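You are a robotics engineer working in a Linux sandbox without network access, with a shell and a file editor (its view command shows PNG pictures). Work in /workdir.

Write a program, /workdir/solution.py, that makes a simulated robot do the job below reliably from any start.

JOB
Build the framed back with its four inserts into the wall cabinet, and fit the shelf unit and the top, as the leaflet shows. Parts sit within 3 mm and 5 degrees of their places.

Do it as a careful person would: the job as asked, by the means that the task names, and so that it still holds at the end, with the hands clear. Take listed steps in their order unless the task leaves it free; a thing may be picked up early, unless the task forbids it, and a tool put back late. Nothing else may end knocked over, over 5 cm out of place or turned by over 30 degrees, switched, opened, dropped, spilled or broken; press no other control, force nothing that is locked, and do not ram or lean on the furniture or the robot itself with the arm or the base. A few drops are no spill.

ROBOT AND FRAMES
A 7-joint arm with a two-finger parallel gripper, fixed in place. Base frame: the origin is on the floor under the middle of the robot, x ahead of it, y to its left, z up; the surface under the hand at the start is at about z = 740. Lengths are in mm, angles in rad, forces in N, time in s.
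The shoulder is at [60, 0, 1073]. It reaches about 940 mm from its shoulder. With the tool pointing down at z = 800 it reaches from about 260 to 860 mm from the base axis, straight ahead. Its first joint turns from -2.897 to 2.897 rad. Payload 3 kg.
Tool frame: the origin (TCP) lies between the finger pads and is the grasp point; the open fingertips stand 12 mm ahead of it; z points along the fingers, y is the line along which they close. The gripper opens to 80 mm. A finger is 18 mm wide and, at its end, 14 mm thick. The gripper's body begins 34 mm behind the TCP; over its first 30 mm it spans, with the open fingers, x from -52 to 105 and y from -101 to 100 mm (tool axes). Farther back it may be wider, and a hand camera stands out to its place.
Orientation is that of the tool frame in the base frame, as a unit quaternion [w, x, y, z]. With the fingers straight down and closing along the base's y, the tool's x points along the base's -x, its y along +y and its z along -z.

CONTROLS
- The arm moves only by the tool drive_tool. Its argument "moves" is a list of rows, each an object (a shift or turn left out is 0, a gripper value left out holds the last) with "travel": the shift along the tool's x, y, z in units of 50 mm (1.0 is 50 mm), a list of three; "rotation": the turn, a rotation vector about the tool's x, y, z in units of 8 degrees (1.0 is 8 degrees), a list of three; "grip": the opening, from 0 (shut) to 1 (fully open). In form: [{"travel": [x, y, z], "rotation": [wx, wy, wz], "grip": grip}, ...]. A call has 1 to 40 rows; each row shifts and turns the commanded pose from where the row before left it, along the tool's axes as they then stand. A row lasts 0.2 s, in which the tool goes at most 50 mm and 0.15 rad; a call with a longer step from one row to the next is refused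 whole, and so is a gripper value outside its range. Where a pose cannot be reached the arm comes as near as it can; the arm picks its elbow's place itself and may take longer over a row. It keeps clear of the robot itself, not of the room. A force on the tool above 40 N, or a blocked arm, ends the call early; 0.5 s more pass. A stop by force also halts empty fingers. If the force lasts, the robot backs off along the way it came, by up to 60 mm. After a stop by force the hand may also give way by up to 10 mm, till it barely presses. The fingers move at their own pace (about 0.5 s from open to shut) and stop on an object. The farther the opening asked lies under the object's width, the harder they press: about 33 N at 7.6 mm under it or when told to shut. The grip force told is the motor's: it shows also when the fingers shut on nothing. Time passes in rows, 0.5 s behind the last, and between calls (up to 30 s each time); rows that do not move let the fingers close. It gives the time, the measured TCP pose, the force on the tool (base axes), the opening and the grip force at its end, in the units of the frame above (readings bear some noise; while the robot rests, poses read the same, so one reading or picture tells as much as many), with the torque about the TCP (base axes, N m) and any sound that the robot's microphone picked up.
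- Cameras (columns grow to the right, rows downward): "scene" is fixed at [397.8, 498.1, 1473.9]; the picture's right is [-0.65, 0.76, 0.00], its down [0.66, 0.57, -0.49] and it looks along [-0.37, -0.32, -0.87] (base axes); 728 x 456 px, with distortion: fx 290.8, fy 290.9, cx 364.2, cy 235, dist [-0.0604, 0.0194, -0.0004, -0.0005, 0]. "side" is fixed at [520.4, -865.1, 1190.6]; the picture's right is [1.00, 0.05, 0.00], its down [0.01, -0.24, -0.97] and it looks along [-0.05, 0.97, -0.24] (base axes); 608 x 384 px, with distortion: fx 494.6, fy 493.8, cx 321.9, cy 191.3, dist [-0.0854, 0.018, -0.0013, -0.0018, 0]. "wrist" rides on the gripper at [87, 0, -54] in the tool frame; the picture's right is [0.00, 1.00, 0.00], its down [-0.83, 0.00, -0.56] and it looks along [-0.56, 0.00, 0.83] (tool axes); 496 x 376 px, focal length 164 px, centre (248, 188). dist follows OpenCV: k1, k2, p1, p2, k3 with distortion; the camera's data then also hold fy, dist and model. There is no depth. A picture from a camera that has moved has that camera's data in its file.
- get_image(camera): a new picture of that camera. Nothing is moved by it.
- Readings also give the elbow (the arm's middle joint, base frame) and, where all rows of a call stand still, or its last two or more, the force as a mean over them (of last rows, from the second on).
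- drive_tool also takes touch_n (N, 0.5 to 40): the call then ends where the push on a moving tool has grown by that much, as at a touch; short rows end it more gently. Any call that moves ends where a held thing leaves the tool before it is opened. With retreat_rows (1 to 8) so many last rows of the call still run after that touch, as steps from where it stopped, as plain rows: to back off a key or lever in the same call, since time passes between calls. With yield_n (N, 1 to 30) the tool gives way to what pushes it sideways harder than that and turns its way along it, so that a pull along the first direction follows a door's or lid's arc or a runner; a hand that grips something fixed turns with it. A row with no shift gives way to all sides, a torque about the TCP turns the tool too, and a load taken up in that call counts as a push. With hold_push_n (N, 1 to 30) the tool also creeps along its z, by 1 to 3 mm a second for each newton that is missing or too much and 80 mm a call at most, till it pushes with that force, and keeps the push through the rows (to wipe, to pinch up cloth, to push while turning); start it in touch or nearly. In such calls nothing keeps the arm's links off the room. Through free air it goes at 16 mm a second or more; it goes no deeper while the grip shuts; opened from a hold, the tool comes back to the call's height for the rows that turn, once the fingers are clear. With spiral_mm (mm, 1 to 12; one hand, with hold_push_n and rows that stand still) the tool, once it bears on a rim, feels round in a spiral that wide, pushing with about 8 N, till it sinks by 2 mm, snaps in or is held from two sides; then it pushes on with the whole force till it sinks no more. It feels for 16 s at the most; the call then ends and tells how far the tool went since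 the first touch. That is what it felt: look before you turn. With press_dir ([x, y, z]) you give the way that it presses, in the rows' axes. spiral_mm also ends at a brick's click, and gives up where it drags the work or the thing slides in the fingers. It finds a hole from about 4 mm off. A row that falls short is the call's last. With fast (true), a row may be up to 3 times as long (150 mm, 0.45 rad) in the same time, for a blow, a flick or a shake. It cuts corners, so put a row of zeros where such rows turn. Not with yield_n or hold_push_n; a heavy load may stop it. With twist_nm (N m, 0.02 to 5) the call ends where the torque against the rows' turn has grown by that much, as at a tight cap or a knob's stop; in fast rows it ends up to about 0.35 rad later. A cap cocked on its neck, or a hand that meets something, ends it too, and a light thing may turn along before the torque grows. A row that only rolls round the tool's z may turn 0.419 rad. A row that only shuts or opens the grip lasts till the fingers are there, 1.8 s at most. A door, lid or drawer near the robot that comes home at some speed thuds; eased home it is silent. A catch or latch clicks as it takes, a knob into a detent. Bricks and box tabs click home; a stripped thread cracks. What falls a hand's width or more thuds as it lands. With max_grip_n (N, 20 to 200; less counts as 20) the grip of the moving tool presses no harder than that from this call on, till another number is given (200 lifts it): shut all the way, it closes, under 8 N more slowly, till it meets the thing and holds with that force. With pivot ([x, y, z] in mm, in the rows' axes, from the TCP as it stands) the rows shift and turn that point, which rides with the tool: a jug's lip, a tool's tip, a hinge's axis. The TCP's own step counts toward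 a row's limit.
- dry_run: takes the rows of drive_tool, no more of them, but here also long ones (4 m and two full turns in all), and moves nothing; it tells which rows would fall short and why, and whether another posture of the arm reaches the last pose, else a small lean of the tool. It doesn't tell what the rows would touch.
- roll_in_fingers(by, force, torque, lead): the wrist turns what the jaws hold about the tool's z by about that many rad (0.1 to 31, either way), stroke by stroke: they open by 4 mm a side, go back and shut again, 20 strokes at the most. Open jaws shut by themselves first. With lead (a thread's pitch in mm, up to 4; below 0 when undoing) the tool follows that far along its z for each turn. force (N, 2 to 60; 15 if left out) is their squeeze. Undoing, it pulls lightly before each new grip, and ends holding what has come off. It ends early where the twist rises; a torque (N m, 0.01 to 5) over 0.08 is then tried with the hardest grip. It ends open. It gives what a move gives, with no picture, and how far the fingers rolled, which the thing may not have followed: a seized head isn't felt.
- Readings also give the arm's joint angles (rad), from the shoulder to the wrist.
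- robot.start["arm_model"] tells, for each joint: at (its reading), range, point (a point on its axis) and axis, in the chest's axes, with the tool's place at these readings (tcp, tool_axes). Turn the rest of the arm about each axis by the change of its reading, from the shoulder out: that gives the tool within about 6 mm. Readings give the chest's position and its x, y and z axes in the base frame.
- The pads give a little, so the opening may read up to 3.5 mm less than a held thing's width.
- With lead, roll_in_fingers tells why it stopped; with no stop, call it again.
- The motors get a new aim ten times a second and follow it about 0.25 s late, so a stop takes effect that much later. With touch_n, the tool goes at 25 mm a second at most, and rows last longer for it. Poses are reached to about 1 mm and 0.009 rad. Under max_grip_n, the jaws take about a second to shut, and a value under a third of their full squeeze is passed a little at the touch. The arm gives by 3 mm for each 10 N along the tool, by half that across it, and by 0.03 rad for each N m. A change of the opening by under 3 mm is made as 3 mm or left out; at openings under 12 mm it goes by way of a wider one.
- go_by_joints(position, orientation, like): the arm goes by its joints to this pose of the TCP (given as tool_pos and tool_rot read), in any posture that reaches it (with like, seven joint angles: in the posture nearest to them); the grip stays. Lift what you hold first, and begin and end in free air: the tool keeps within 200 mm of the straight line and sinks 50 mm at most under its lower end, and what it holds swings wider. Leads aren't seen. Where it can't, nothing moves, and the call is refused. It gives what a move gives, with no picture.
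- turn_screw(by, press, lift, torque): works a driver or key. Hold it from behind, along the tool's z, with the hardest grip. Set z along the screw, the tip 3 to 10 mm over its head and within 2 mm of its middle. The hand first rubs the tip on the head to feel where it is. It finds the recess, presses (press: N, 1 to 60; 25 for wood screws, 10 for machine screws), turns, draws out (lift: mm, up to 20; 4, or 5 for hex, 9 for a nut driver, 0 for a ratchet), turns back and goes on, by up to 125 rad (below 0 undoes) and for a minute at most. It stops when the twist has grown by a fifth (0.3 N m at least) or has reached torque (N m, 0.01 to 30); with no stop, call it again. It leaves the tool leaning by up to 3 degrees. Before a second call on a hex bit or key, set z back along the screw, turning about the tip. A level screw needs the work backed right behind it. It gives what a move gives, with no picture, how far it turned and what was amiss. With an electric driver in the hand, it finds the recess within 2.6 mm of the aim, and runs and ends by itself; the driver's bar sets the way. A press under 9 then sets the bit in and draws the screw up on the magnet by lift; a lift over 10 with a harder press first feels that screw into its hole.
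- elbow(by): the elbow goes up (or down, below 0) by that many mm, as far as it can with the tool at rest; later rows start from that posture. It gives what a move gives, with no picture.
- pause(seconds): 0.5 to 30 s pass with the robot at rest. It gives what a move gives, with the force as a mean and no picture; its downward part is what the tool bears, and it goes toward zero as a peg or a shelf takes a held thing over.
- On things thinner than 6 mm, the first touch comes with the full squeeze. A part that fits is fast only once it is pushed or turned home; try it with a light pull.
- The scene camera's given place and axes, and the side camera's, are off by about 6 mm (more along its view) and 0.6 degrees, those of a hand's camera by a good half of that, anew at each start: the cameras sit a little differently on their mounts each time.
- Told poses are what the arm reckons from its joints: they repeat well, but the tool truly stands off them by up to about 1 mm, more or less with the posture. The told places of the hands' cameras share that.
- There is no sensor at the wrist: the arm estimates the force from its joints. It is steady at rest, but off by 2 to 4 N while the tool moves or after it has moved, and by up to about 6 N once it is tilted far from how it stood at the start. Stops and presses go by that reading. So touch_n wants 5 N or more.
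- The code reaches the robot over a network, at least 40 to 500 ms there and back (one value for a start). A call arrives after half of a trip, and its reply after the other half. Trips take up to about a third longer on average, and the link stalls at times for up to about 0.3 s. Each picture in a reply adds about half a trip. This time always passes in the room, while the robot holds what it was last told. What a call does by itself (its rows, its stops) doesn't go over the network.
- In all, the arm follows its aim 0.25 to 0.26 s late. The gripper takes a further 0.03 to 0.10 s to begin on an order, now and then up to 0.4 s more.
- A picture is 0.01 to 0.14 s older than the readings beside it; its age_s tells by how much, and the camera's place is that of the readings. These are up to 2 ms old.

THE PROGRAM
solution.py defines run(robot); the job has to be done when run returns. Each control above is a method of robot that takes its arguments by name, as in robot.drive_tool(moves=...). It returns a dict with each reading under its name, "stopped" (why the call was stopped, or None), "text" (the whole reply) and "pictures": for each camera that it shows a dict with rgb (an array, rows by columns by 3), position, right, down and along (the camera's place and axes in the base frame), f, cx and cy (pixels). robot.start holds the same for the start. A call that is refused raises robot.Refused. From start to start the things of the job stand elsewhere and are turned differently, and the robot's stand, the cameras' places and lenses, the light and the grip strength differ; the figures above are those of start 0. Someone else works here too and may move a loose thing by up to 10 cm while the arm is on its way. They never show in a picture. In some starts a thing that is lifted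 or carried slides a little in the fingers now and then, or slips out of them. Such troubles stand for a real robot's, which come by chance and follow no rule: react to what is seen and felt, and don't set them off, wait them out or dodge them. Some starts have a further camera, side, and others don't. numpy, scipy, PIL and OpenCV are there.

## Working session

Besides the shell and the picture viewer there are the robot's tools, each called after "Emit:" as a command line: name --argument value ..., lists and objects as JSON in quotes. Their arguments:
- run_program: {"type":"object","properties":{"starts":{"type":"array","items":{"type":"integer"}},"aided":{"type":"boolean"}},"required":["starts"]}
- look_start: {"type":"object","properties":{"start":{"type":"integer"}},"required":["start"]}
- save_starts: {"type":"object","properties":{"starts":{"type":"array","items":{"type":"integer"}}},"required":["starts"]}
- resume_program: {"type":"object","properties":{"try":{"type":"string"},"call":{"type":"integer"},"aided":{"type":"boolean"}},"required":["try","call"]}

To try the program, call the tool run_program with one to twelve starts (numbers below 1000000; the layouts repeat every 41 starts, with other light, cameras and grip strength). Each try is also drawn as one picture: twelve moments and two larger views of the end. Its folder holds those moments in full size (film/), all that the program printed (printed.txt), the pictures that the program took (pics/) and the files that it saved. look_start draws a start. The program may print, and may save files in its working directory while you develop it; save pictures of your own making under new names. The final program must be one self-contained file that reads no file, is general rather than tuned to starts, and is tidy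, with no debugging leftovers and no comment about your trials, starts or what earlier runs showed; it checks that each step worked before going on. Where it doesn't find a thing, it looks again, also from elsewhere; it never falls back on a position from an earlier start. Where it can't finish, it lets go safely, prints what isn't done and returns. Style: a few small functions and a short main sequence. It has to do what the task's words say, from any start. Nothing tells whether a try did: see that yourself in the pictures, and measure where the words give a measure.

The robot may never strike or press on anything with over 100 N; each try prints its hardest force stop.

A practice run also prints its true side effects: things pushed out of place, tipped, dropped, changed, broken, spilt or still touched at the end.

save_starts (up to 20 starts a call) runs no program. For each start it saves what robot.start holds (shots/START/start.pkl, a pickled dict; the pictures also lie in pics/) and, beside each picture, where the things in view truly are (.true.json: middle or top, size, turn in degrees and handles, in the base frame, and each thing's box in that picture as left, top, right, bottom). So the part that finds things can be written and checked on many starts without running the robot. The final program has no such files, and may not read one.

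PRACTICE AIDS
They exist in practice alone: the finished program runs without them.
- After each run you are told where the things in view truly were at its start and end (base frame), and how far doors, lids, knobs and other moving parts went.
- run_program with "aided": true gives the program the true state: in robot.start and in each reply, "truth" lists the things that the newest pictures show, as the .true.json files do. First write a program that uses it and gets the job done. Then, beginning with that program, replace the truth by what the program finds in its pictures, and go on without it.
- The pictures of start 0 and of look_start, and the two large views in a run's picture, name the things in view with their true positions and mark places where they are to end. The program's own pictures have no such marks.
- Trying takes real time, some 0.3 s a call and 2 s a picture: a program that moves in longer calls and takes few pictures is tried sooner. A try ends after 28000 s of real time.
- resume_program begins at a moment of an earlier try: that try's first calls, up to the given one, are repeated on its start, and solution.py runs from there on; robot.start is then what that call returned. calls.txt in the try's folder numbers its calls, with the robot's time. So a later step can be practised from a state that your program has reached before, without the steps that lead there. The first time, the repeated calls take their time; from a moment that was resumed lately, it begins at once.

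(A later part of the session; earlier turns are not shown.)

```bash
cd /workdir; cat src/g_placing.py; cat dev/rec.py; cat dev/show.sh dev/brief.sh
```

```text
# ---------------------------------------------------------------- fitting in

BACK = -46                          # the middle plane of the framed back, in the carcass's frame
FRAME = [(BOTTOM_RAIL, [pose(0, BACK, 7)]),
         (STILE, [pose(-132, BACK, 26, rz=180), pose(132, BACK, 26)])]
FILLING = [(MUNTIN, [pose(0, BACK, 26)]),
           (INSERT, [pose(-65.5, BACK, 31), pose(65.5, BACK, 31)]),
           (MID_RAIL, [pose(0, BACK, 95)]),
           (SHELF, [pose(67, 6.2, 10)]),
           (MUNTIN, [pose(0, BACK, 112)]),
           (INSERT, [pose(-65.5, BACK, 117), pose(65.5, BACK, 117)]),
           (TOP_RAIL, [pose(0, BACK, 181)]),
           (TOP, [pose(0, 0, 205)])]


def refit(thing, view, scene, tight, loose, frame=None):
    """Fit a thing that has probably stayed put; the loose fit counts only where it is clearly a better one."""
    moved, others = Thing(thing.shape, thing.pose), without(thing, scene)
    before = thing.pose
    score, moved_score = fit(thing, [view], others, tight, frame), fit(moved, [view], others, loose, frame)
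    F = pose(*thing.middle) if frame is None else frame
    print("   fit %s %.2f" % (thing.name, score), offset(F, thing.pose @ inv(before) @ F), "%.2f" % moved_score, offset(F, moved.pose @ inv(before) @ F))
    if moved_score > score + 0.04:
        thing.pose = moved.pose
    return max(score, moved_score)


def track_load(load, views, scene):
    """Bring the load's place in the hand up to date."""
    if load.shape in FLAT:
        load.place = slipped(load, views, scene)
    pads = load.pose @ pose(*inv(load.place)[:3, 3])
    if load.shape in FLAT:
        before = load.place
        score = fit(load, views[-1:], scene, (0.01, 0.5, 0.01, 0.3, 0.01, 0.3), pads)
        print("   held %.2f" % score, offset(before, load.place))
    elif load.shape in RAILS:
        refit(load, views[-1], scene, (0.01, 0.5, 0.2, 0.3, 0.1, 0.3), (0.01, 0.5, 5, 0.3, 2.5, 0.3), pads)
    else:
        refit(load, views[-1], scene, (0.7, 0.7, 0.7, 0.7, 0.7, 0.3), (1.5, 1.5, 5, 3, 3, 0.5), pads)


def observe(arm, scene, *earlier):
    """Take a picture and bring the load and the carcass up to date; an earlier view of the same hold helps."""
    view = arm.look()
    if arm.load:
        track_load(arm.load, [*earlier, view], scene)
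    screens = scene + [arm.load] * bool(arm.load)
    view.agreement = refit(scene[0], view, screens, (0.6, 0.6, 0.4, 0.01, 0.01, 0.15), (3, 3, 0.6, 0.01, 0.01, 1))
    return view


def misplaced(place, seat, carcass):
    """How far a pose is off a seat, in the carcass's axes."""
    origin = carcass.pose @ pose(*seat[:3, 3])
    return offset(origin, place @ inv(carcass.pose @ seat) @ origin)


def legs(shape, seat):
    """The way into a seat, as legs of (x, y, z, turn) offsets from it; the first leg only leads to the start."""
    def gate(height, to, x=0):
        return [(x, 0, z, 0) for z in (height + 7, height + 4, to)]

    out, stiles = np.sign(seat[0, 3]), 181 - seat[2, 3]
    if shape in (BOTTOM_RAIL, TOP_RAIL):    # in from behind, one end first
        return [[(-2, -22, 15, 3)], [(-2, -10, 15, 3), (1.5, -10, 15, 3), (1.5, -4, 15, 0), (0.5, 0.5, 15, 0)],
                [(0, 0, 14, 0), (0, 0, 2 + 4 * (shape is TOP_RAIL), 0)], [(0, 0, -3, 0)]]
    if shape is STILE:                      # into the groove, then along it to the mortise
        return [[(-3 * out, 0, 26, 0)], gate(11, 7, -3 * out), [(out, 0, 7, 0), (out / 2, 0, -3, 0)]]
    if shape is MID_RAIL:
        return [[(0, 0, 102, 0)], gate(86, 81.5), [(0, 0, 75, 0)], gate(11, -3)]
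    if shape is INSERT and stiles > 100:    # into the stile's groove, then outward past the muntin's tenon
        return [[(-2 * out, 0, 167, 0)], gate(150, 145, -2 * out), [(out, 0, 90, 0)] + gate(75, 70, out),
                [(out, 0, 59, 0)], gate(6, -3)]
    if shape is INSERT:
        return [[(out / 2, 0, 92, 0)], gate(75, 70, out / 2), [(out / 2, 0, 59, 0)], gate(6, -3)]
    if shape is SHELF:
        return [[(-4, 0, 24, 0)], gate(4, -3)]
    return [[(0, 0, 26, 0)], gate(11 if shape is MUNTIN else 8, -3)]


def waypoint(carcass, seat, x, y, z, turn=0):
    """A part's pose at an offset from its seat. The back can tip backward, so its parts keep a little to the front."""
    origin = pose(*seat[:3, 3])
    return carcass.pose @ origin @ pose(x, y + 0.15 * (seat[1, 3] == BACK), z, rz=turn) @ inv(origin) @ seat


def height_left(load, seat, carcass):
    """How far the highest point of the load's lower side is above its seat."""
    corners = list(itertools.product(*np.c_[load.shape.low, load.shape.high][:2], [0]))
    return apply(inv(carcass.pose @ seat) @ load.pose, corners)[:, 2].max()


def jiggle(arm, carcass):
    """Work the load to and fro under a light push."""
    shifts = [(0, 0), (0, -1.4), (1.8, -0.5), (0, 1), (-1.8, -0.5), (0, -1.4), (0, 0.8), (0, 0)]
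    arm.slide(*[pose(*carcass.pose[:3, :3] @ (x, y, -2)) @ arm.aim for x, y in shifts], step=1.5)


def follow(arm, leg, nudge, seat, carcass):
    """Take the load along a leg of its way in, up to where it meets something."""
    for point in leg:
        for attempt in range(2):
            stopped = steer(arm, waypoint(carcass, seat, *np.add(point, nudge)), touch_n=8)
            off = misplaced(arm.load.pose, seat, carcass)
            print("   at", np.add(point, nudge), off, "STOP" if stopped else "")
            if not stopped:
                break
            if off[2] < 1.3 or off[2] > 13 or attempt:
                return
            jiggle(arm, carcass)


def approach(arm, seat, start, scene):
    """Bring the load to the start of its way in, measuring it and the carcass as it comes down."""
    carcass, height = scene[0], max(40, 240 - seat[2, 3] - start[2])
    for _ in range(3):
        travel(arm, descent(waypoint(carcass, seat, *start) @ inv(arm.load.place), height + 20, arm, scene), scene)
        view = arm.look()
        arm.slide(raised(arm.aim, -20))
        view = observe(arm, scene, view)
        if view.agreement > 0.45:
            arm.lag[:] = 0
            arm.slide(waypoint(carcass, seat, *start) @ inv(arm.load.place), step=25, touch_n=10)
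            return observe(arm, scene, view)
        find_again(arm, carcass, scene)
    raise Trouble("the carcass is not seen from above")


def insert(arm, seat, scene):
    """Take the load into its seat; where it is held up, back off and try a little to the side. Returns whether it is in."""
    way, carcass = legs(arm.load.shape, seat), scene[0]
    approach(arm, seat, way[0][0], scene)
    for leg in way[1:]:
        for x, y in ((0, 0), (0, -0.7), (0, 0.6), (1, -0.2), (-1, -0.2), (0, -1.3), (2.5, 0), (-2.5, 0)):
            follow(arm, leg, (x, y, 0, 0), seat, carcass)
            view = observe(arm, scene)
            left = height_left(arm.load, seat, carcass)
            print("   end", misplaced(arm.load.pose, seat, carcass), "left %.1f" % left)
            if left < max(0, leg[-1][2]) + 2.3:
                break
            print("   RETRY")
            arm.slide(raised(arm.aim, 8))
            observe(arm, scene, view)
        else:
            return False
    return True


def inspect(arm, part, scene):
    """Look at the cabinet from before or behind; returns whether a part is seen in its seat."""
    carcass, choices = scene[0], []
    for heading, pitch in itertools.product((-90, -60, -120, 90, 60, 120)[:3 if part.shape is SHELF else 6], (-30, -10)):
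        tool = carcass.pose @ pose(part.place[0, 3] / 2, BACK, 270, rz=heading) @ pose(x=-90, ry=pitch) @ DOWN
        cost, joints = reach(tool, 0, arm.opening, scene)
        if joints is not None:
            choices.append((cost + (pitch + 30) / 5 + abs(abs(heading) - 90) / 15 + abs(joints - arm.joints).max(), joints))
    travel(arm, min(choices, key=lambda c: c[0])[1], scene)
    view = observe(arm, scene)
    twin = Thing(part.shape, part.pose)
    score = fit(twin, [view], without(part, scene), (0.6, 0.6, 0.6, 0.3, 0.3, 0.2))
    print("   seen %.2f" % score, misplaced(twin.pose, part.place, carcass))
    return True


def recover(arm, scene):
    """Find the part that has slipped out of the fingers."""
    part, arm.load = arm.load, None
    print("! dropped", part.name, "at", part.middle, "home", arm.home.middle)
    part.place, part.carrier = arm.home.place, arm.home.carrier
    scene.append(part)
    arm.slide(raised(arm.pose, 60))
    find_again(arm, part, scene)


def install(arm, shape, seats, scene):
    """Put a part of a shape into one of the seats; if it does not go in, put it back and take it anew."""
    for _ in range(3):
        try:
            seat = fetch(arm, shape, seats, scene)
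            part = arm.load
            if insert(arm, seat, scene):
                release(arm, scene, scene[0], seat)
                if inspect(arm, part, scene):
                    return
                raise Trouble(f"the {part.name} is not seen in its place")
            print("! put back")
            put_back(arm, scene)
        except Dropped:
            recover(arm, scene)
    raise Trouble(f"the {NAMES[shape]} does not go in")


def vacant(seats, scene):
    return [seat for seat in seats if all(norm((t.place - seat)[:3, 3]) > 1 for t in riders(scene[0], scene))]


def make_room(arm, steps, scene):
    """Shift in good time the parts that the hand could not get at later."""
    later = list(scene)
    for shape, seat in ((shape, seat) for shape, seats in steps for seat in seats):
        part, hold = choose_part(shape, [seat], later)
        later.remove(part)
        if not hold and not part.carrier and (plan := choose_shift(part, [seat], without(part, scene), later)):
            shift(arm, part, plan, scene)
        later.append(Thing(shape, seat, scene[0]))
"""Dev wrapper: records every call and reply."""
import os; os.environ['OMP_NUM_THREADS']='1'
import sys,pickle,time,traceback,numpy as np
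np.set_printoptions(suppress=True,precision=2,linewidth=170)
class Rec:
    def __init__(s,robot):
        s.robot=robot; s.start=robot.start; s.Refused=robot.Refused; s.f=open('calls.pkl','wb'); s.n=0; s.t0=time.time(); s.wait=0
        pickle.dump(('start',{},dict(robot.start)),s.f)
    def __getattr__(s,name):
        def call(**kw):
            t=time.time(); s.n+=1
            try: r=getattr(s.robot,name)(**kw)
            except s.Refused as e:
                pickle.dump((name,kw,str(e)),s.f); print(f'  #{s.n} {name} REFUSED',e); raise
            s.wait+=time.time()-t
            pickle.dump((name,kw,dict(r)),s.f); s.f.flush()
            if name not in('get_image','pause'):
                print(f"""  #{s.n} {name[:5]} t={r.get('clock')} p={r.get('tool_pos')} F={r.get("wrist_force")} T={r.get("torque")} w={r.get('gripper_width')} {(r.get('stopped') or '')[:60]}""")
            elif name=='get_image': print(f'  #{s.n} picture')
            return r
        return call
def wrap(fn,robot):
    out=sys.stdout; sys.stdout=open('log.txt','w',buffering=1); r=Rec(robot)
    try: fn(r)
    except Exception: traceback.print_exc(file=sys.stdout); print(traceback.format_exc()[-300:],file=out)
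    print('real %.0f s, waiting %.0f s, %d calls'%(time.time()-r.t0,r.wait,r.n))
    sys.stdout=out
    print(''.join(l for l in open('log.txt') if l.startswith(('!','real','Not done')))[-600:])
def load(d):
    L=[]
    with open(d+'/calls.pkl','rb') as f:
        while True:
            try: L.append(pickle.load(f))
            except EOFError: return L
def save(robot,arm,scene,**extra):
    """state for resume_program, by call number"""
    idx=lambda c: None if c is None else 'arm' if c is arm else scene.index(c)
    one=lambda t: t and (t.name,t.place,idx(t.carrier))
    pickle.dump(dict(v=2,mount=arm.mount,aim=arm.aim,load=one(arm.load),home=one(arm.home),scene=[one(t) for t in scene],extra=extra),open(f'state{robot.n}.pkl','wb'))
    print('== state',robot.n)
def restore(arm,path):
    import sol
    SH={v:k for k,v in sol.NAMES.items()}
    S=pickle.load(open(path,'rb')); arm.mount[:]=S['mount']; arm.aim=S['aim']
    if 'v' not in S:
        scene=[sol.Thing(SH[n],T) for n,T,d in S['scene']]
        for t,(n,T,d) in zip(scene,S['scene']):
            if d.get('seat') is not None: t.carrier,t.place=scene[0],d['seat']
            elif t.shape in sol.FLAT:
                t.carrier=[r for r in scene if r.shape is (sol.INSERT_RACK if t.shape is sol.INSERT else sol.POST_RACK)][0]; t.pose=T
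                t.place=min((p for s,p in sol.CONTENTS[t.carrier.shape]),key=lambda p:np.linalg.norm((p-t.place)[:3,3]))
        return scene,S['extra']
    scene=[sol.Thing(SH[n],T) for n,T,c in S['scene']]
    car=lambda c: None if c is None else arm if c=='arm' else scene[c]
    for t,(n,T,c) in zip(scene,S['scene']): t.carrier=car(c)
    arm.load,arm.home=[x and sol.Thing(SH[x[0]],x[1],car(x[2])) for x in (S['load'],S['home'])]
    return scene,S['extra']
#!/bin/sh
cat /workdir/runs/$1/log.txt | grep -v '#.*w=[0-9.]* $' | grep -v '#.*picture' | sed 's/p=\[[^]]*\]//; s/ T=\[[^]]*\]//; s/  */ /g; s/the force on the tool changed.*/touch/'
#!/bin/sh
# one line per step
for r in "$@"; do echo "== $r"; awk '
/^STEP/ {if(l)print l; l=$2" "$3}
/^   hold/ {match($0,/[0-9.]+ \[/); l=l" c"substr($0,RSTART,RLENGTH-2); if($NF!="None") l=l"DRAG"}
/RETRY/ {l=l" R"h}
/^   end/ {h=$NF}
/STOP/ {split($0,a,"["); split(a[3],b," "); if(b[3]+0>1.3) l=l" s"int(b[3])}
/^   slip/ {if($NF+0>=0.05) l=l" slip"$2$3$4$5$NF}
/^   seen/ {x=$0; sub(/ *seen /,"",x); gsub(/  +/," ",x); l=l" | "x}
/^!|Traceback|REFUSED/ {l=l" "$0}
END {print l}' /workdir/runs/$r/log.txt; done
```

```bash
cd /workdir; cat dev/dv.py dev/held.py dev/t29.py dev/t22.py dev/t14.py; ls runs; ls dev
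```

```text
import os; os.environ['OMP_NUM_THREADS']='1'; os.environ['OPENBLAS_NUM_THREADS']='1'
import sys; sys.path.insert(0,'/workdir/dev')
from sol import *
import sol, time, pickle, glob
from sheet import sheet, V
np.set_printoptions(suppress=True,precision=2,linewidth=170)
def pp(T): return np.r_[T[:3,3],Rotation.from_matrix(T[:3,:3]).as_euler('xyz',degrees=True)]
def draw(v,things,scene=None,z=2,box=None,col=(0,255,0)):
    im=cv2.resize(v.image.clip(0,255).astype('u1'),None,fx=z,fy=z,interpolation=cv2.INTER_CUBIC)
    for t in things:
        if t.pose is None: continue
        u=Edges(v,t,things if scene is None else scene,np.eye(4)).pixels
        for p in u: cv2.circle(im,(int((p[0]+.5)*z*16-8),int((p[1]+.5)*z*16-8)),8,col,-1,cv2.LINE_AA,4)
    return im[:310*z] if box is None else im[box[1]*z:box[3]*z,box[0]*z:box[2]*z]

import rec
def views_of(d,mount=None,idx=False):
    L=rec.load(glob.glob('/workdir/runs/'+d)[0]); out={}; mount=MOUNT.copy() if mount is None else mount
    for n,(name,kw,r) in enumerate(L):
        if isinstance(r,str): continue
        if name=='get_image' and kw['camera']=='wrist': out[n]=View(r['pictures']['wrist'],last['tool_pos'],last['gripper_width'],mount)
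        elif 'tool_pos' in r: last=r
    return out if idx else list(out.values())
def step_pics(run,step):
    """call numbers of the pictures in a step"""
    out=[];on=False
    for l in open(f'/workdir/runs/{run}/log.txt'):
        if l.startswith('STEP'): on=int(l.split()[1])==step
        if on and l.strip().endswith('picture'): out.append(int(l.split()[0][1:]))
    return out
class A_: 
    def __init__(s): s.mount=MOUNT.copy()
def state(run,n=None):
    fs=sorted(glob.glob(f'/workdir/runs/{run}/state*.pkl'),key=lambda f:int(f.split('state')[-1][:-4]))
    if n is not None: fs=[f for f in fs if int(f.split('state')[-1][:-4])<=n]
    a=A_(); sc,ex=rec.restore(a,fs[-1]); return a,sc
def pics(run,step,which=None):
    a,sc=state(run); vs=views_of(run,a.mount,True); ids=step_pics(run,step)
    return [vs[i] for i in (ids if which is None else [ids[k] for k in which])]
from dv import *
import re
def holds(run):
    """per flat-part hold: shape, in-hand place from the pick, views, scene"""
    txt=open(f'/workdir/runs/{run}/log.txt').read(); a,_=state(run); vs=views_of(run,a.mount,True)
    for m in re.finditer(r'== state (\d+)\nSTEP (\d+) (\w+)(.*?)(?=== state|\Z)',txt,re.S):
        body=m[4]; h=re.findall(r'hold (insert|stile|muntin) [\d.]+ \[([^\]]*)\]',body)
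        if not h or 'gripped' not in body: continue
        shape={v:k for k,v in NAMES.items()}[h[0][0]]; place=inv(DOWN@pose(*map(float,h[0][1].split())))
        ids=[int(x) for x in re.findall(r'#(\d+) picture',body.split('gripped')[1].split('put back')[0])]
        ids=[i for i in ids if vs[i].free[250:290,244:252].mean()<2 and abs(rec_open(run,i)-GRIPS[shape][0])<2]
        _,sc=state(run,int(m[1]))
        yield int(m[2]),shape,place,[vs[i] for i in ids],[t for t in sc if t is sc[0] or t.carrier is sc[0]]
@functools.cache
def calls(run): return [(r.get('gripper_width') if isinstance(r,dict) else None) for n,k,r in rec.load('/workdir/runs/'+run)]
def rec_open(run,i): return calls(run)[i-1]
RUNS=['021_start2','021_start3','021_start5','022_start3','022_start17','022_start18','023_start60']
from held import *
import io,contextlib
class A: pass
rng=np.random.default_rng(0)
def call(shape,place,vs,sc,sl,pv):
    a=A(); a.pose=vs[-1].tool; f=io.StringIO()
    with contextlib.redirect_stdout(f): P=slipped(Thing(shape,place,a),vs,sc,sl,pv)
    return P,float(f.getvalue().split()[-1])
for run in RUNS[int(sys.argv[1])::2]:
  for k,shape,place,vs,sc in holds(run):
    if len(vs)<3: continue
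    pads=pose(*inv(place)[:3,3]); off=lambda P:offset(place@pads,P@pads)[[2,4]].round(1)
    out=f'{run[4:]} {k} {NAMES[shape][:3]} null'
    for v in (vs[:2],vs[1:3]):
        P,g=call(shape,place,v,sc,26,12); out+=f' {g:.2f}'+(str(off(P)) if P is not place else '')
    out+=' |'
    for z,t in ((3,0),(8,2),(0,-3)):
        q=place@pads@pose(z=z,ry=t)@inv(pads); P,g=call(shape,q,vs[:2],sc,26,12); out+=f' {g:.2f}{off(P)}'
    if shape is INSERT:
        out+=' | contact'
        for v in vs[3:8]:
            P,g=call(shape,place,[v],sc,0.5,6); out+=f' {g:.2f}'+(str(off(P)) if P is not place else '')
        out+=' |'
        for v,t in zip(vs[3:6],(2,-2,4)):
            P,g=call(shape,place@pads@pose(ry=t)@inv(pads),[v],sc,0.5,6); out+=f' {g:.2f}{off(P)}'
    print(out.replace('[ ','[').replace('  ',' '),flush=True)
from dv import *
run=sys.argv[1]; step=int(sys.argv[2]); which=[int(a) for a in sys.argv[3:]]
vs=pics(run,step,which or None)
print(step_pics(run,step))
sheet([cv2.resize(v.image.clip(0,255).astype('u1'),None,fx=2,fy=2,interpolation=cv2.INTER_CUBIC)[:640] for v in vs],None,2)
from dv import *
import io,contextlib
SH={v:k for k,v in NAMES.items()}
def scene_of(st):
    sc=[Thing(SH[n],T) for n,T in pickle.load(open(f'/workdir/tmp/scene{st}.pkl','rb'))]
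    for t in sc:
        if t.shape in FLAT:
            T=t.pose; t.carrier=[r for r in sc if r.shape is (INSERT_RACK if t.shape is INSERT else POST_RACK)][0]; t.pose=T
    return sc
def fake_shift(arm,part,plan,scene):
    global out
    out+=' [%s%s%d,%d,%d%s]'%(part.name[0]+part.name[-1],'D' if plan[2]<1 else 'C',*offset(part.pose,plan[1])[[0,1,5]].round(),'r' if abs(plan[0].lean[1,2])>.01 else ''); part.pose=plan[1]
sol.shift=fake_shift
if __name__=='__main__':
  for st in map(int,sys.argv[1:]):
    if not os.path.exists(f'/workdir/tmp/scene{st}.pkl'): continue
    scene=scene_of(st); out=f'{st:2d}:'; t0=time.time()
    for sh,seats in FRAME+FILLING:
      for _ in seats:
        fr=vacant(seats,scene)
        if len(riders(scene[0],scene))==3: make_room(None,FILLING,scene); out+=' |'
        part,h=choose_part(sh,fr,scene); o=without(part,scene); seat=fr[0]
        if not h and not part.carrier and (p:=choose_shift(part,fr,o,o)): fake_shift(None,part,p,scene); part,h=choose_part(sh,fr,scene)
        h=h or choose_hold(part,fr,o,28)
        if h: seat=h.seat; out+=' %2.0f%s'%(h.cost,'r' if abs(h.lean[1,2])>.01 else 'y' if h.lean[1,3] else '')
        else: out+=' ---'
        part.carrier,part.place=scene[0],seat
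    print(out,'%.0fs'%(time.time()-t0),flush=True)
001_start0
003_start1
005_start1
006_start1
007_start1
008_start1
009_start0
009_start22
009_start35
010_start1
010_start2
010_start3
010_start5
011_start0
011_start10
011_start11
011_start12
011_start13
011_start14
011_start15
011_start4
011_start6
011_start7
011_start8
011_start9
012_start16
012_start17
012_start18
012_start19
012_start20
012_start21
012_start22
012_start23
012_start24
012_start25
012_start26
012_start27
013_start28
013_start29
013_start30
013_start31
013_start32
013_start33
013_start34
013_start35
013_start36
013_start37
013_start38
013_start39
014_start1
015_start1
016_start1
017_start2
017_start3
018_start1
019_start1
020_start1
020_start3
020_start4
021_start2
021_start3
021_start5
022_start17
022_start18
022_start3
023_start45
023_start60
023_start71
__pycache__
brief.sh
build.sh
dims.py
dv.py
e1.py
ex.py
fit.py
geo.py
hand.py
held.py
kin.py
leaf.py
m1.pkl
m1.py
m2.py
mlib.py
plan2.py
rec.py
sheet.py
show.sh
show_sph.py
sol.py
t1.py
t10.py
t11.py
t12.py
t13.py
t14.py
t15.py
t16.py
t17.py
t18.py
t19.py
t2.py
t20.py
t21.py
t22.py
t23.py
t24.py
t25.py
t26.py
t27.py
t28.py
t29.py
t3.py
t4.py
t5.py
t6.py
t7.py
t8.py
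t9.py
top.py
views.pkl
```

```bash
cd /workdir; dev/brief.sh 022_start3 022_start17 023_start60; tail -3 runs/022_start3/log.txt
```

```text
== 022_start3
0 bottom c10.1 | bottom rail 0.90 [ 0.06 0.02 0.11 0.1 -0.08 0.01]
1 stile c4.3 | stile 0.65 [-0.12 -0.04 2.67 0.05 0.05 -0.01]
2 stile c3.1 | stile 0.69 [-0.36 -0.42 -1.41 0.02 -0.02 0.02] | stile 0.60 [ 0.51 0.86 2.43 0.67 -0.43 0.01]
3 muntin c2.5 slip[-1.75-0.25]0.68+0.11+0.11 | stile 0.65 [-0.45 -0.78 4.06 -0.01 -0.04 0.01] | stile 0.71 [-0.78 -0.68 2.54 -0.22 0.19 0. ] | muntin 0.76 [-0.49 0. 0.07 0.2 -0.09 0. ]
4 insert c7.2 slip[-0.25-2.75]0.53+0.20+0.20 R150.4 s4 | bottom rail 0.62 [-0.01 0.07 -1.33 -0.44 0.44 0.05] | stile 0.59 [ 0.79 0.85 3.27 0.26 -0.16 -0. ] | stile 0.74 [ 1.72 3.13 1.13 1.59 -1.3 -0.02] | muntin 0.74 [-0.85 -0.46 2.44 0.18 -0.17 0. ] | insert 0.40 [-0.21 -0.15 -1.4 -0.51 0.5 0.03]
5 insert c10.2 | bottom rail 0.46 [ 0.33 0.46 -2.15 0.57 -0.62 -0.07] | stile 0.68 [ 0.66 0.48 4.13 0.03 -0.01 -0.02] | muntin 0.80 [ 0.63 0.33 3.71 0.12 -0.07 0. ] | insert 0.37 [ 0.16 0.17 -1.22 -0.16 0.14 -0. ] | insert 0.48 [-0.23 -0.2 -0.54 -0.44 0.44 0.03]
6 middle c4.6 R81.3 | bottom rail 0.45 [ 0.35 0.5 -2.43 0.56 -0.61 -0.07] | stile 0.61 [ 0.76 0.74 4.66 0.13 -0.06 -0.01] | stile 0.64 [-0.36 -0.15 2.14 0.06 -0.07 0. ] | insert 0.00 [-0. 0. 0. -0. 0. 0.] | insert 0.00 [ 0. 0. 0. -0. 0. 0.] | middle rail 0.89 [-0.48 0.27 -0.07 -0.05 0.1 -0.07]
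7 shelf c0.0 | bottom rail 0.33 [ 0.27 0.44 -2.87 0.15 -0.19 -0.03] | stile 0.61 [ 0.85 0.79 3.53 0.2 -0.11 -0.01] | stile 0.81 [-1.7 -1.96 0.7 -1.05 0.73 0.01] | insert 0.00 [-0. -0. 0. -0. -0. -0.] | insert 0.00 [-0. -0. -0. -0. -0. -0.] | shelf unit 0.91 [ 0.08 -0.01 -0.45 -0.29 -0.04 -0.05]
8 muntin c0.0 | bottom rail 0.40 [ 0.08 0.07 0.09 0.3 -0.32 -0.03] | stile 0.65 [-0.71 -0.82 3.92 -0.45 0.48 -0. ] | stile 0.71 [-0.19 -0.19 1.81 0.04 -0.15 -0. ] | insert 0.00 [ 0. 0. 0. -0. 0. 0.] | insert 0.00 [-0. -0. 0. -0. 0. 0.] | muntin 0.76 [-0.05 0.1 -0.06 0.08 -0.1 -0. ]
9 insert c3.3 slip[-0.25-8.25]0.63+0.11+0.11 R76.9 slip[0.759.5]0.69+0.34 slip[-0.75-9.5]0.58+0.05 slip[-0.5-9.25]0.58+0.06+0.06 slip[0.-9.]0.63+0.38 R6.8 s1 | bottom rail 0.42 [ 0.25 0.37 -2.13 0.28 -0.32 -0.04] | stile 0.69 [-0.01 -0.48 2.49 -0.16 0.15 -0.01] | insert 0.00 [-0. -0. 0. -0. -0. 0.] | insert 0.00 [-0. -0. -0. -0. -0. 0.] | insert 0.49 [ 0.48 0.37 0.77 0.09 -0.08 -0.01]
10 insert c1.0 | bottom rail 0.40 [ 0.09 0.06 0.38 0.42 -0.43 -0.05] | stile 0.65 [-0.64 -0.7 4.47 -0.34 0.38 -0. ] | stile 0.69 [ 0.03 -0.36 2.14 0.01 -0.04 -0. ] | insert 0.00 [-0. -0. -0. 0. -0. -0.] | insert 0.00 [-0. -0. 0. 0. -0. -0.] | muntin 0.77 [-0.47 -0.56 1.75 -0.27 0.29 -0. ] | insert 0.45 [ 0.19 0.13 1.3 0.14 -0.12 -0.01] | insert 0.48 [-0.22 -0.16 -1.64 -0.33 0.33 0.01]
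11 top c2.9 | bottom rail 0.48 [ 0.33 0.47 -2.41 0.49 -0.54 -0.06] | stile 0.80 [-0.2 -0.88 1.78 -0.38 0.24 -0.01] | insert 0.00 [ 0. 0. 0. -0. 0. 0.] | insert 0.00 [-0. -0. 0. -0. 0. 0.] | insert 0.00 [-0. -0. 0. -0. 0. 0.] | insert 0.00 [-0. -0. 0. -0. 0. -0.] | top rail 0.63 [-0.12 -0.42 0.35 -0.05 0.08 0.03]
12 top c1.6 | bottom rail 0.62 [ 0.08 0.25 -2.64 -0.42 0.42 0.04] | stile 0.76 [ 0.76 0.43 -1.53 0.2 -0.11 -0.01] | insert 0.00 [-0. -0. -0. -0. -0. 0.] | insert 0.00 [-0. -0. 0. -0. -0. 0.] | muntin 0.00 [-0. -0. 0. -0. -0. 0.] | insert 0.00 [-0. 0. -0. -0. -0. 0.] | insert 0.00 [ 0. 0. -0. -0. -0. 0.] | top rail 0.00 [-0. -0. -0. -0. -0. 0.] | top 0.76 [-0.29 -0.74 0.4 0.11 0.02 -0.06] ! done
== 022_start17
0 bottom c8.4 | bottom rail 0.87 [ 0.13 0.11 -0.68 -0.04 -0.01 -0.01]
1 stile c4.1 | stile 0.83 [-0.56 -0.03 -0.16 -0.04 0.1 -0.01]
2 stile c3.1 | stile 0.50 [-0.27 -0.14 0.18 0.08 -0.11 0.01] | stile 0.46 [ 1. 0.43 0.09 0.22 -0.46 0.01]
3 muntin c2.5 s9 | stile 0.45 [ 0.06 0.02 3.2 0.04 -0.02 -0. ] | muntin 0.59 [ 0.15 0.24 -0.2 0.04 -0.09 0. ]
4 insert c3.3 slip[1.752.25]0.41+0.08+0.08 s1 | bottom rail 0.42 [ 0.07 0.07 -0.58 0.03 -0.09 -0.01] | stile 0.48 [-0.1 -0.09 2.46 -0.01 0.09 -0. ] | insert 0.56 [ 0.16 0.11 -1.04 0.04 -0.13 -0.01]
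5 insert c3.5 slip[1.256.25]0.40+0.08+0.08 slip[1.57.]0.46+0.10 s4 | bottom rail 0.36 [ 0.26 -0.65 -1.57 -0.14 0.33 -0.08] | stile 0.41 [ 0.39 -0.04 0.18 -0.1 0.32 -0. ] | stile 0.66 [-2.72 -1.9 1.46 -0.07 0.09 0.04] | muntin 0.71 [-0.15 -0.19 1.32 0.01 -0.04 0.01] | insert 0.42 [ 0.09 0.06 0.45 0.04 -0.1 0.01] | insert 0.35 [-0.71 -0.19 2.85 0.06 -0.16 -0.01]
6 middle c5.9 R79.3 R79.3 | bottom rail 0.38 [ 0.24 0.19 -1.26 0.28 -0.59 -0.04] | stile 0.43 [-0.79 -0.45 0.26 -0.18 0.35 0. ] | stile 0.58 [ 2.44 2.13 0.97 1.19 -1.61 -0. ] | insert 0.00 [ 0. 0. 0. 0. -0. -0.] | insert 0.00 [ 0. -0. 0. 0. 0. -0.] | middle rail 0.88 [-0.51 -0.11 -0.65 0.18 -0.16 -0.02]
7 shelf c0.0 | bottom rail 0.22 [ 0.13 0.11 -0.83 0.13 -0.28 -0.02] | stile 0.55 [-0.19 0.19 2.18 0.23 -0.46 0.01] | insert 0.00 [-0. 0. 0. 0. -0. -0.] | insert 0.00 [ 0. 0. -0. -0. 0. 0.] | shelf unit 0.82 [-0. -0.02 0.15 -0.28 -0.04 -0.03]
8 muntin c0.0 | bottom rail 0.18 [ 0.12 0.11 -0.98 0.1 -0.21 -0.02] | stile 0.47 [-1.18 -0.68 0.4 -0.32 0.59 0. ] | stile 0.49 [ 1.15 0.53 -0.79 0.34 -0.91 -0.01] | insert 0.00 [ 0. 0. -0. -0. 0. 0.] | insert 0.00 [ 0. 0. -0. 0. 0. 0.] | muntin 0.77 [-0.33 -0.05 -0.45 -0.01 0.01 -0. ]
9 insert c1.0 | bottom rail 0.24 [ 0.21 0.16 -1.17 0.24 -0.52 -0.03] | stile 0.46 [-0.55 -0.35 0.09 -0.15 0.25 0. ] | stile 0.43 [ 1.01 0.48 1.67 0.37 -0.86 -0. ] | insert 0.00 [0. 0. 0. 0. 0. 0.] | insert 0.00 [ 0. 0. 0. 0. -0. 0.] | insert 0.37 [-0.02 -0.01 -0.17 -0.06 0.14 0. ]
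10 insert c0.0 | bottom rail 0.42 [-1.21 -0.12 0.17 -0.11 0.23 0.09] | stile 0.70 [-1.29 -0.21 1.02 -0.04 0.07 -0.01] | stile 0.51 [-0.84 -0.58 1.23 -0.04 0.07 0.03] | insert 0.00 [-0. -0. -0. 0. -0. -0.] | insert 0.00 [-0. 0. 0. 0. 0. -0.] | middle rail 0.75 [-1.42 -0.3 1.84 -0.23 0.27 0.06] | shelf unit 0.00 [ 0. -0. 0. 0. -0. -0.] | muntin 0.63 [ 0.7 0.24 1.29 -0.07 0.13 0.01] | insert 0.66 [ 0.59 0.06 0.36 -0.03 0.19 -0.02]
11 top c2.8 s1 R2.5 | bottom rail 0.30 [ 0.3 0.23 -1.61 0.34 -0.72 -0.05] | insert 0.00 [ 0. -0. 0. -0. 0. -0.] | insert 0.00 [ 0. -0. -0. -0. -0. -0.] | insert 0.00 [ 0. -0. 0. -0. 0. -0.] | insert 0.00 [ 0. -0. 0. -0. 0. -0.] | top rail 0.63 [-0.27 0.09 0.4 -0.02 -0.03 -0.05]
12 top c1.6 | bottom rail 0.32 [ 0.29 0.27 -2.38 0.22 -0.49 -0.04] | stile 0.10 [-0.45 -0.25 -0.01 -0.05 0.09 0. ] | stile 0.55 [ 0.33 0.62 -3.98 0.19 -0.04 -0. ] | insert 0.00 [ 0. 0. 0. -0. 0. 0.] | insert 0.00 [ 0. -0. -0. 0. 0. 0.] | muntin 0.00 [ 0. 0. -0. -0. 0. 0.] | insert 0.00 [ 0. -0. 0. -0. 0. 0.] | insert 0.00 [ 0. -0. 0. -0. 0. 0.] | top rail 0.00 [ 0. 0. -0. -0. 0. 0.] | top 0.64 [-0.01 0.22 0.44 0.09 -0.07 0.05] ! done
== 023_start60
0 bottom c5.0DRAG | 0.90 [ 0.04 0.14 -0.15 -0.01 -0.15 -0.08]
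1 stile c4.1DRAG slip[0.1.25]0.48+0.06+0.06 | 0.61 [-0.29 0.48 -0.1 0.1 0.01 0.01]
2 stile c3.1DRAG | 0.53 [ 0.27 0.08 0.26 0.1 -0.04 -0.01]
3 muntin c2.5DRAG | 0.67 [-0.23 0.05 0.05 0.01 0.02 0. ]
4 insert c3.3DRAG slip[-4.254.75]0.55+0.05+0.05 | 0.47 [ 0.14 0.14 -0.15 -0.03 -0.03 -0.02]
5 insert c5.7DRAG | 0.20 [-0.06 -0.07 0.09 0.01 -0.03 -0.01]
6 middle c4.4DRAG s81 R81.9 s81 R81.8 s81 R82.0 s81 R81.9 s80 R81.3 | 0.88 [ 0.03 -0.01 -0.18 0. 0.02 0.02]
7 shelf c0.0DRAG | 0.89 [-0.57 0.29 -0.2 0.01 -0.03 -0.02]
8 muntin c0.0DRAG | 0.73 [-0.1 0.25 -0. -0. 0.05 0. ]
9 insert c3.3DRAG slip[0.257.75]0.54+0.10+0.10 slip[0.257.75]0.55+0.11+0.11 R65.6 s54 R54.9 s51 R51.5 s19 R20.1 slip[-8.1.25]0.39+0.14+0.14 s6 s5 slip[-0.57.]0.79+0.28 R10.9 slip[-13.-0.5]0.67+0.31+0.31 slip[1.2511.25]0.82+0.68 R9.9 | 0.10 [ 0.31 -0.12 -0.05 0.02 0.08 0.02]
10 insert c1.0DRAG s62 R62.6 slip[-0.75-1.5]0.45+0.25 R62.8 slip[-14.259.]0.47+0.06 s38 slip[-1.-0.75]0.51+0.18+0.18 R37.9 slip[-0.750.75]0.60+0.05+0.05 s33 slip[-1.-8.5]0.47+0.22+0.22 R43.1 slip[-2.52.25]0.55+0.07+0.07 s37 R42.4 s37 slip[-1.-2.75]0.49+0.28+0.28 R43.0 s27 slip[-1.-11.75]0.43+0.28 R41.1 s36 R46.9 slip[-21.2.]0.45+0.31+0.31 s13 R17.7 s12 s13 R17.1 ! put back c1.0DRAG ! found again insert [ 229.1   -13.68   -2.97   -0.06    0.13 -179.66] ! step 10 the insert cannot be picked up
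   seen top 0.76 [-0.29 -0.74  0.4   0.11  0.02 -0.06]
! done
real 974 s, waiting 921 s, 568 calls
```

```bash
cd /workdir; dev/show.sh 023_start60 | awk '/^STEP 6/,/^STEP 7/'; dev/show.sh 023_start60 | awk '/^STEP 9/,/^STEP 10/'
```

```text
STEP 6 middle rail
 hold middle rail 4.4 [ 50. 0. -25. -0. -0. -180.] [0. 0. 0. 0. 0. 0.]
 watch [('carcass', 0.89), ('top', 0.89), ('middle rail', 0.93), ('top rail', 0.98)]
 far fit 0.93 [ 0.06 0.43 0.3 -0. 0. 0.16]
 near fit 0.92 [ 0.24 -0.18 0.02 -0. -0.02 -0. ]
 gripped 11.7 [-0.17 -0.27 0.11 0.11 0.04 -0.04]
 fit middle rail 0.76 [ 0. 0.15 0.09 -0.01 -0.03 -0.14] 0.78 [ 0. 0.15 -0.3 -0.01 -0.48 -0.14]
 fit carcass 0.89 [ 0.45 0.4 -0.08 0. -0. 0. ] 0.90 [ 0.52 0.42 -0.13 0. -0. -0.01]
 fit middle rail 0.75 [-0. 0.03 0.07 -0.01 -0.02 -0.01] 0.77 [ 0. 0.06 -0.34 -0.01 -0.39 -0.03]
 fit carcass 0.95 [ 0.01 0.02 -0.29 0. 0. -0.03] 0.95 [ 0.04 0.03 -0.33 0. 0. -0.04]
 at [ 0 0 93 0] [ 0.69 0.08 92.25 0.21 -0.02 -0.04] 
 at [ 0 0 90 0] [-0.37 0.15 89.85 0.21 -0.02 -0.04] 
 at [ 0. 0. 81.5 0. ] [-0.39 0.46 81.39 0.31 0.03 -0.04] 
 fit middle rail 0.77 [-0. 0.02 0.03 -0.01 -0.01 0. ] 0.79 [ 0. 0.01 -0.36 -0.01 -0.33 0.02]
 fit carcass 0.95 [-0.1 -0.18 -0.12 0. -0. -0.04] 0.95 [-0.07 -0.17 -0.19 0. -0. -0.06]
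 end [-0.42 0.39 81.55 0.22 0.04 0.09] left 81.7
 #301 drive t=494.4 F=[-0.4, 1.7, 0.5] w=11.7 stopped in row 2: touch
 at [ 0 0 75 0] [-0.07 1.13 81.45 0.32 0.04 0.01] STOP
 fit middle rail 0.77 [-0. 0. 0.02 -0.01 -0.01 0.01] 0.79 [ 0. -0.01 -0.33 -0.01 -0.29 0.02]
 fit carcass 0.94 [-0. 0. -0.15 0. 0. -0.02] 0.94 [ 0.07 0.04 -0.35 0. 0. -0.04]
 end [-0.05 0.88 81.73 0.24 0.05 0.12] left 81.9
 RETRY
 fit middle rail 0.76 [-0. -0. 0.02 -0.01 -0.01 0. ] 0.77 [ 0. -0.01 -0.23 -0.01 -0.2 0.01]
 fit carcass 0.95 [ 0.17 -0.13 -0.1 0. -0. 0.01] 0.95 [ 0.21 -0.13 -0.19 0. -0. 0.01]
 #307 drive t=500.2 F=[-0.6, 1.0, 0.6] w=11.7 stopped in row 3: touch
 at [ 0. -0.7 75. 0. ] [ 0.31 0.91 81.71 0.23 0.01 0.03] STOP
 fit middle rail 0.77 [-0. -0. 0.02 -0.01 -0.01 0.02] 0.79 [ 0. -0.01 -0.24 -0.01 -0.21 0.03]
 fit carcass 0.93 [-0.35 0.31 -0.11 0. 0. -0.04] 0.92 [-0.37 0.36 -0.16 0. -0. -0.07]
 end [ 0.57 -0.47 81.61 0.25 0.09 0.17] left 81.8
 RETRY
 fit middle rail 0.76 [-0. -0.01 0.02 -0.01 -0. 0.01] 0.78 [ 0. -0.01 -0.22 -0.01 -0.19 0.01]
 fit carcass 0.92 [ 0.31 -0.1 0.26 -0. -0. 0.03] 0.92 [ 0.38 -0.18 0.3 0. -0. 0.05]
 #313 drive t=506.1 F=[-0.3, 1.5, 0.9] w=11.7 stopped in row 3: touch
 at [ 0. 0.6 75. 0. ] [ 0.19 0.69 81.75 0.35 0.06 0.06] STOP
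 fit middle rail 0.79 [-0. -0.01 0.04 -0.01 -0.01 0.02] 0.80 [ 0. -0.01 -0.22 -0.01 -0.24 0.02]
 fit carcass 0.94 [-0.11 0.21 -0.04 0. -0. -0.03] 0.94 [-0.11 0.24 -0.08 0. -0. -0.05]
 end [ 0.44 0.51 81.84 0.27 0.06 0.2 ] left 82.0
 RETRY
 fit middle rail 0.77 [-0. 0.01 0.04 -0.01 -0.01 -0. ] 0.78 [ 0. 0.01 -0.1 -0.01 -0.14 -0. ]
 fit carcass 0.92 [ 0.05 -0.16 0.14 -0. -0. 0.04] 0.92 [ 0.01 -0.2 0.25 0. -0. 0.06]
 #319 drive t=511.9 F=[-0.2, 1.5, -0.4] w=11.7 stopped in row 3: touch
 at [ 1. -0.2 75. 0. ] [ 0.91 0.45 81.42 0.25 0.04 0.07] STOP
 fit middle rail 0.78 [-0. -0.01 0.02 -0.01 -0. -0. ] 0.79 [ 0. -0. -0.14 -0.01 -0.12 -0. ]
 fit carcass 0.94 [-0.05 -0.31 -0.15 0. 0. -0.01] 0.94 [-0.01 -0.31 -0.24 0. 0. -0.02]
 end [ 0.7 0.64 81.64 0.27 0.11 0.16] left 81.9
 RETRY
 fit middle rail 0.77 [-0. 0.01 0.02 -0.01 -0. -0. ] 0.79 [ 0. 0.01 -0.12 -0.01 -0.1 -0.01]
 fit carcass 0.93 [-0.31 0.27 0.24 0. -0. 0.03] 0.93 [-0.45 0.26 0.51 -0. -0. 0.05]
 #325 drive t=517.8 F=[0.5, 2.2, 1.1] w=11.7 stopped in row 3: touch
 at [-1. -0.2 75. 0. ] [-0.52 1.37 80.96 0.27 0.05 0.05] STOP
 fit middle rail 0.79 [-0. -0. 0.05 -0.01 -0.01 0. ] 0.80 [ 0. 0. -0.19 -0.01 -0.23 0. ]
 fit carcass 0.93 [ 0.17 -0.08 0.05 0. -0. -0.01] 0.93 [ 0.21 -0.09 0.02 0. -0. -0.01]
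 end [-0.64 0.04 81.02 0.28 0.12 0.14] left 81.3
 RETRY
 fit middle rail 0.78 [-0. 0.01 0.03 -0.01 -0.01 -0. ] 0.80 [ 0. 0. -0.23 -0.01 -0.21 0. ]
 fit carcass 0.93 [-0.11 -0.01 0.11 -0. -0. 0.05] 0.93 [-0.23 -0.04 0.33 0. -0. 0.07]
 at [ 0. -1.3 75. 0. ] [-0.15 -0.67 75.3 0.28 0.07 0.02] 
 fit middle rail 0.75 [-0. 0.01 -0.15 -0.01 0.05 0. ] 0.78 [ 0. 0. -0.4 -0.01 0.21 0. ]
 fit carcass 0.95 [-0.09 0.14 0.19 0. -0. -0.03] 0.95 [-0.2 0.12 0.41 0. -0. -0.02]
 end [-0.04 -0.85 75.17 0.3 0.09 0.13] left 75.4
 at [ 0 0 18 0] [ 0.41 -0.24 17.85 0.39 0.06 0.05] 
 at [ 0 0 15 0] [ 0.57 0.14 15.31 0.29 0.02 0.05] 
 #336 drive t=530.8 F=[0.0, 0.6, 0.4] w=11.7 stopped in row 4: touch
 at [ 0 0 -3 0] [0.31 0.88 0.4 0.24 0.12 0.05] STOP
 fit middle rail 0.80 [-0. -0.01 0.17 -0.01 -0.06 0.01] 0.81 [ 0. -0.02 -0.24 -0.01 -0.66 0.02]
 fit carcass 0.97 [-0.06 0.14 -0.35 0. 0. -0.04] 0.97 [ 0.06 0.19 -0.53 0. 0. -0.06]
 end [ 0.03 -0.23 0.88 0.3 0.18 0.18] left 1.3
 fit carcass 0.88 [-0.07 -0.39 0.44 0. -0. 0.11] 0.88 [-0.07 -0.39 0.44 0. -0. 0.11]
 seen 0.88 [ 0.03 -0.01 -0.18 0. 0.02 0.02]
== state 345
STEP 7 shelf unit
STEP 9 insert
 hold insert 3.3 [ 15. 0. -46. 0. -12. 0.] [0. 0. 0. 0. 0. 0.]
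 watch [('carcass', 0.73), ('top', 0.79)]
 far fit 0.88 [ 0.1 -0. -0.06 -0.06 -0.03 -0.08]
 near fit 0.78 [ 0.21 -0.09 -0.17 0.01 -0.02 0.02]
 gripped 4.2 [ 0.03 0.13 -0.16 -0.07 -0.13 -0.04]
 slip [ 0.25 -0.5 ] 0.52 +0.00
 held 0.82 [ 0. 0.29 0. 0.19 0. -0.04]
 fit carcass 0.90 [ 0.26 0.24 0.25 0. 0. -0.09] 0.90 [ 0.27 0.17 0.3 0. -0. -0.11]
 slip [ 0. -0.25] 0.51 +0.00
 held 0.71 [-0. -0.09 -0. -0.12 0. -0. ]
 fit carcass 0.93 [-0.19 0.03 -0.17 -0. 0. -0.08] 0.93 [-0.64 0.4 -0.4 -0. 0. -0.19]
 at [-0.5 0. 82. 0. ] [-0.08 0.19 81.71 0.02 -0.11 -0.2 ] 
 at [-0.5 0. 79. 0. ] [-0.15 0.11 78.71 0.02 -0.11 -0.2 ] 
 at [-0.5 0. 70. 0. ] [-0.99 0.52 70.11 0.02 -0.11 -0.2 ] 
 slip [0.25 7.75] 0.54 +0.10
 held 0.84 [ 0. -0.21 -0. -0.19 -0. 0.02]
 fit carcass 0.91 [ 0.03 -0.02 -0.08 0. 0. 0.02] 0.91 [-1.39 1.5 -0.76 -0. 0. -0.34]
 end [-0.98 0.58 70.22 0.23 -0.02 -0.03] left 70.2
 at [-0.5 0. 59. 0. ] [-0.9 0.74 58.89 0.21 -0.11 -0.2 ] 
 slip [0.25 7.75] 0.55 +0.11
 held 0.67 [-0. -0.45 -0. -0.07 0. 0.11]
 fit carcass 0.92 [ 0.04 0.26 -0.08 0. -0. 0.03] 0.93 [-0.1 0.42 -0.14 -0. 0. 0.01]
 end [ 5.57 0.92 57.84 0.3 -7.75 0.03] left 65.6
 RETRY
 slip [0. 0.25] 0.64 +0.00
 held 0.65 [-0. 0.49 0. -0.02 0. -0.14]
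 fit carcass 0.92 [-0.08 -0.19 -0.13 -0. -0. -0.01] 0.92 [-1.14 0.96 -0.61 -0. 0. -0.29]
 at [-0.5 -0.7 59. 0. ] [ 0.92 -1.33 58.73 -0.01 -0.22 -0.16] 
 slip [0.25 0.25] 0.49 +0.00
 held 0.88 [-0. -0.07 -0. -0.02 0. 0.02]
 fit carcass 0.93 [ 0.01 0.11 0.28 0. 0. -0.06] 0.93 [-1.08 1.12 0.05 -0. 0. -0.34]
 end [ 0.86 -1.32 58.5 0. -0. 0.07] left 58.5
 #446 drive t=692.6 F=[0.7, -2.3, 2.1] w=4.2 stopped in row 2: touch
 at [ 0 0 13 0] [ 1.3 -0.54 54.67 -0.01 -0.11 0.02] STOP
 slip [0.25 0.25] 0.46 +0.00
 held 0.73 [-0. -0.02 -0. -0.04 0. -0. ]
 fit carcass 0.90 [-0.02 0.08 -0.25 -0. -0. 0.01] 0.89 [-0.24 0.32 -0.35 -0. -0. -0.04]
 end [ 1.38 -0.47 54.84 0.08 -0.05 0.11] left 54.9
 RETRY
 slip [-1.5 -1.5] 0.47 +0.00
 held 0.79 [-0. -0.03 -0. -0.09 0. -0.01]
 fit carcass 0.93 [-0.08 -0.04 0.02 -0. 0. -0.04] 0.85 [-0.14 -0.04 0.02 0. -0. -0.06]
 #452 drive t=698.5 F=[2.3, -2.0, 0.3] w=4.2 stopped in row 4: touch
 at [ 0. -0.7 13. 0. ] [ 1.8 0.08 51.28 0.27 0.2 0.23] STOP
 slip [0.75 0.25] 0.43 +0.00
 held 0.80 [-0. 0.06 0. 0.12 0. 0.01]
 fit carcass 0.83 [-0.27 0.28 0.2 0. -0. 0.06] 0.92 [0.94 0.63 0.23 0. 0. 0.58]
 end [ 0.82 -1.07 51.5 0.24 0.03 -0.41] left 51.5
 RETRY
 slip [-0.75 -1. ] 0.43 +0.00
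 held 0.84 [-0. 0. 0. 0.02 0. 0. ]
 fit carcass 0.85 [-0.05 0.13 0.17 0. 0. 0.03] 0.80 [-2.66 0.39 -0.02 0. 0. -0.92]
 #458 drive t=705.3 F=[3.0, -2.0, 1.1] w=4.2 stopped in row 8: touch
 at [ 0. 0.6 13. 0. ] [ 0.41 1.18 19.96 0.24 0.5 -0.55] STOP
 slip [-0.5 -2.5] 0.34 +0.03
 held 0.23 [-0. -0.96 -0. -0.01 0. 0.27]
 fit carcass 0.87 [-0.26 0.17 0.13 0. 0. 0.03] 0.87 [-2.49 1.27 0.06 0. 0. -0.65]
 end [ 0.95 1.78 20.02 0.27 0.09 0.11] left 20.1
 RETRY
 slip [-8. 1.25] 0.39 +0.14
 held 0.55 [-0. 0.22 0. -0.01 0. -0.07]
 fit carcass 0.82 [ 0.1 0.04 0.26 0. 0. -0.07] 0.84 [-1.27 1.36 0.24 -0. 0. -0.41]
 at [ 1. -0.2 13. 0. ] [ 0.55 0.03 13.65 0.1 0.04 -0.06] 
 at [ 1. -0.2 10. 0. ] [ 0.48 0.15 10.95 0.07 0.41 -0.1 ] 
 #466 drive t=712.9 F=[-0.7, -0.7, 1.5] w=4.2 stopped in row 3: touch
 at [ 1. -0.2 -3. 0. ] [ 0.4 0.29 6.14 0.22 0.35 -0.12] STOP
 #468 drive t=717.6 F=[-1.3, 0.0, -0.2] w=4.2 stopped in row 2: touch
 at [ 1. -0.2 -3. 0. ] [ 1.15 0.99 5.8 -0.06 -0.15 -0.03] STOP
 slip [-0.5 7. ] 0.79 +0.28
 held 0.00 [0. 0. 0. 0. 0. 0.]
 fit carcass 0.88 [-0.28 0.03 0.06 0. 0. 0.02] 0.66 [-2.59 0.62 0.07 0. 0. -0.75]
 end [ 8.11 0.17 3.82 0.08 -7.08 0.03] left 10.9
 RETRY
 slip [-13. -0.5] 0.67 +0.31
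 held 0.00 [-0. 0. 0. -0. -0. 0.]
 fit carcass 0.65 [ 0.17 1. 0.01 0. -0. 0.15] 0.67 [-2.29 0.45 0.05 0. 0. -0.79]
 at [-1. -0.2 13. 0. ] [-1.21 0.13 14.63 0.3 0.21 -0.15] 
 at [-1. -0.2 10. 0. ] [-1.41 0.33 12.03 0.28 0.2 -0.25] 
 at [-1. -0.2 -3. 0. ] [-0.63 -0.89 -1.27 0.28 0.2 -0.25] 
 slip [ 1.25 11.25] 0.82 +0.68
 held 0.00 [-0. 0. 0. 0. -0. 0.]
 fit carcass 0.70 [-0.06 0.69 -0.43 -0. -0. 0.12] 0.73 [ 1.06 1.93 -0.45 -0. 0. 0.7 ]
 end [ 13.27 -1.28 -1.2 0.26 -11.08 -0.22] left 9.9
 RETRY
 slip [-0.25 -0.25] 0.42 +0.00
 held 0.00 [ 0. -0. 0. 0. -0. -0.]
 fit carcass 0.67 [ 0.13 0.42 -0.03 0. 0. -0.01] 0.73 [ 2.26 1.79 -0.05 -0. 0. 0.95]
 at [ 0. -1.3 13. 0. ] [ 0.29 -1.07 15.1 0.01 0.09 -0.1 ] 
 at [ 0. -1.3 10. 0. ] [ 0.38 -1.19 11.48 -0.07 0.01 -0.03] 
 at [ 0. -1.3 -3. 0. ] [-0.53 -0.98 -1.42 -0.07 0.01 -0.03] 
 held 0.00 [-0. -0. 0. -0. 0. 0.]
 fit carcass 0.87 [-0.33 -0.06 -0.42 -0. 0. 0.03] 0.88 [-1.59 -0.37 -0.41 -0. 0. -0.47]
 end [-0.54 -0.62 -0.8 -0.02 0.05 -0.02] left -0.7
 fit carcass 0.29 [-1.42 1.83 0.07 0. 0. -0.17] 0.87 [-7.26 -1.3 0.1 0. -0. -2.9 ]
 seen 0.10 [ 0.31 -0.12 -0.05 0.02 0.08 0.02]
== state 492
STEP 10 insert
```

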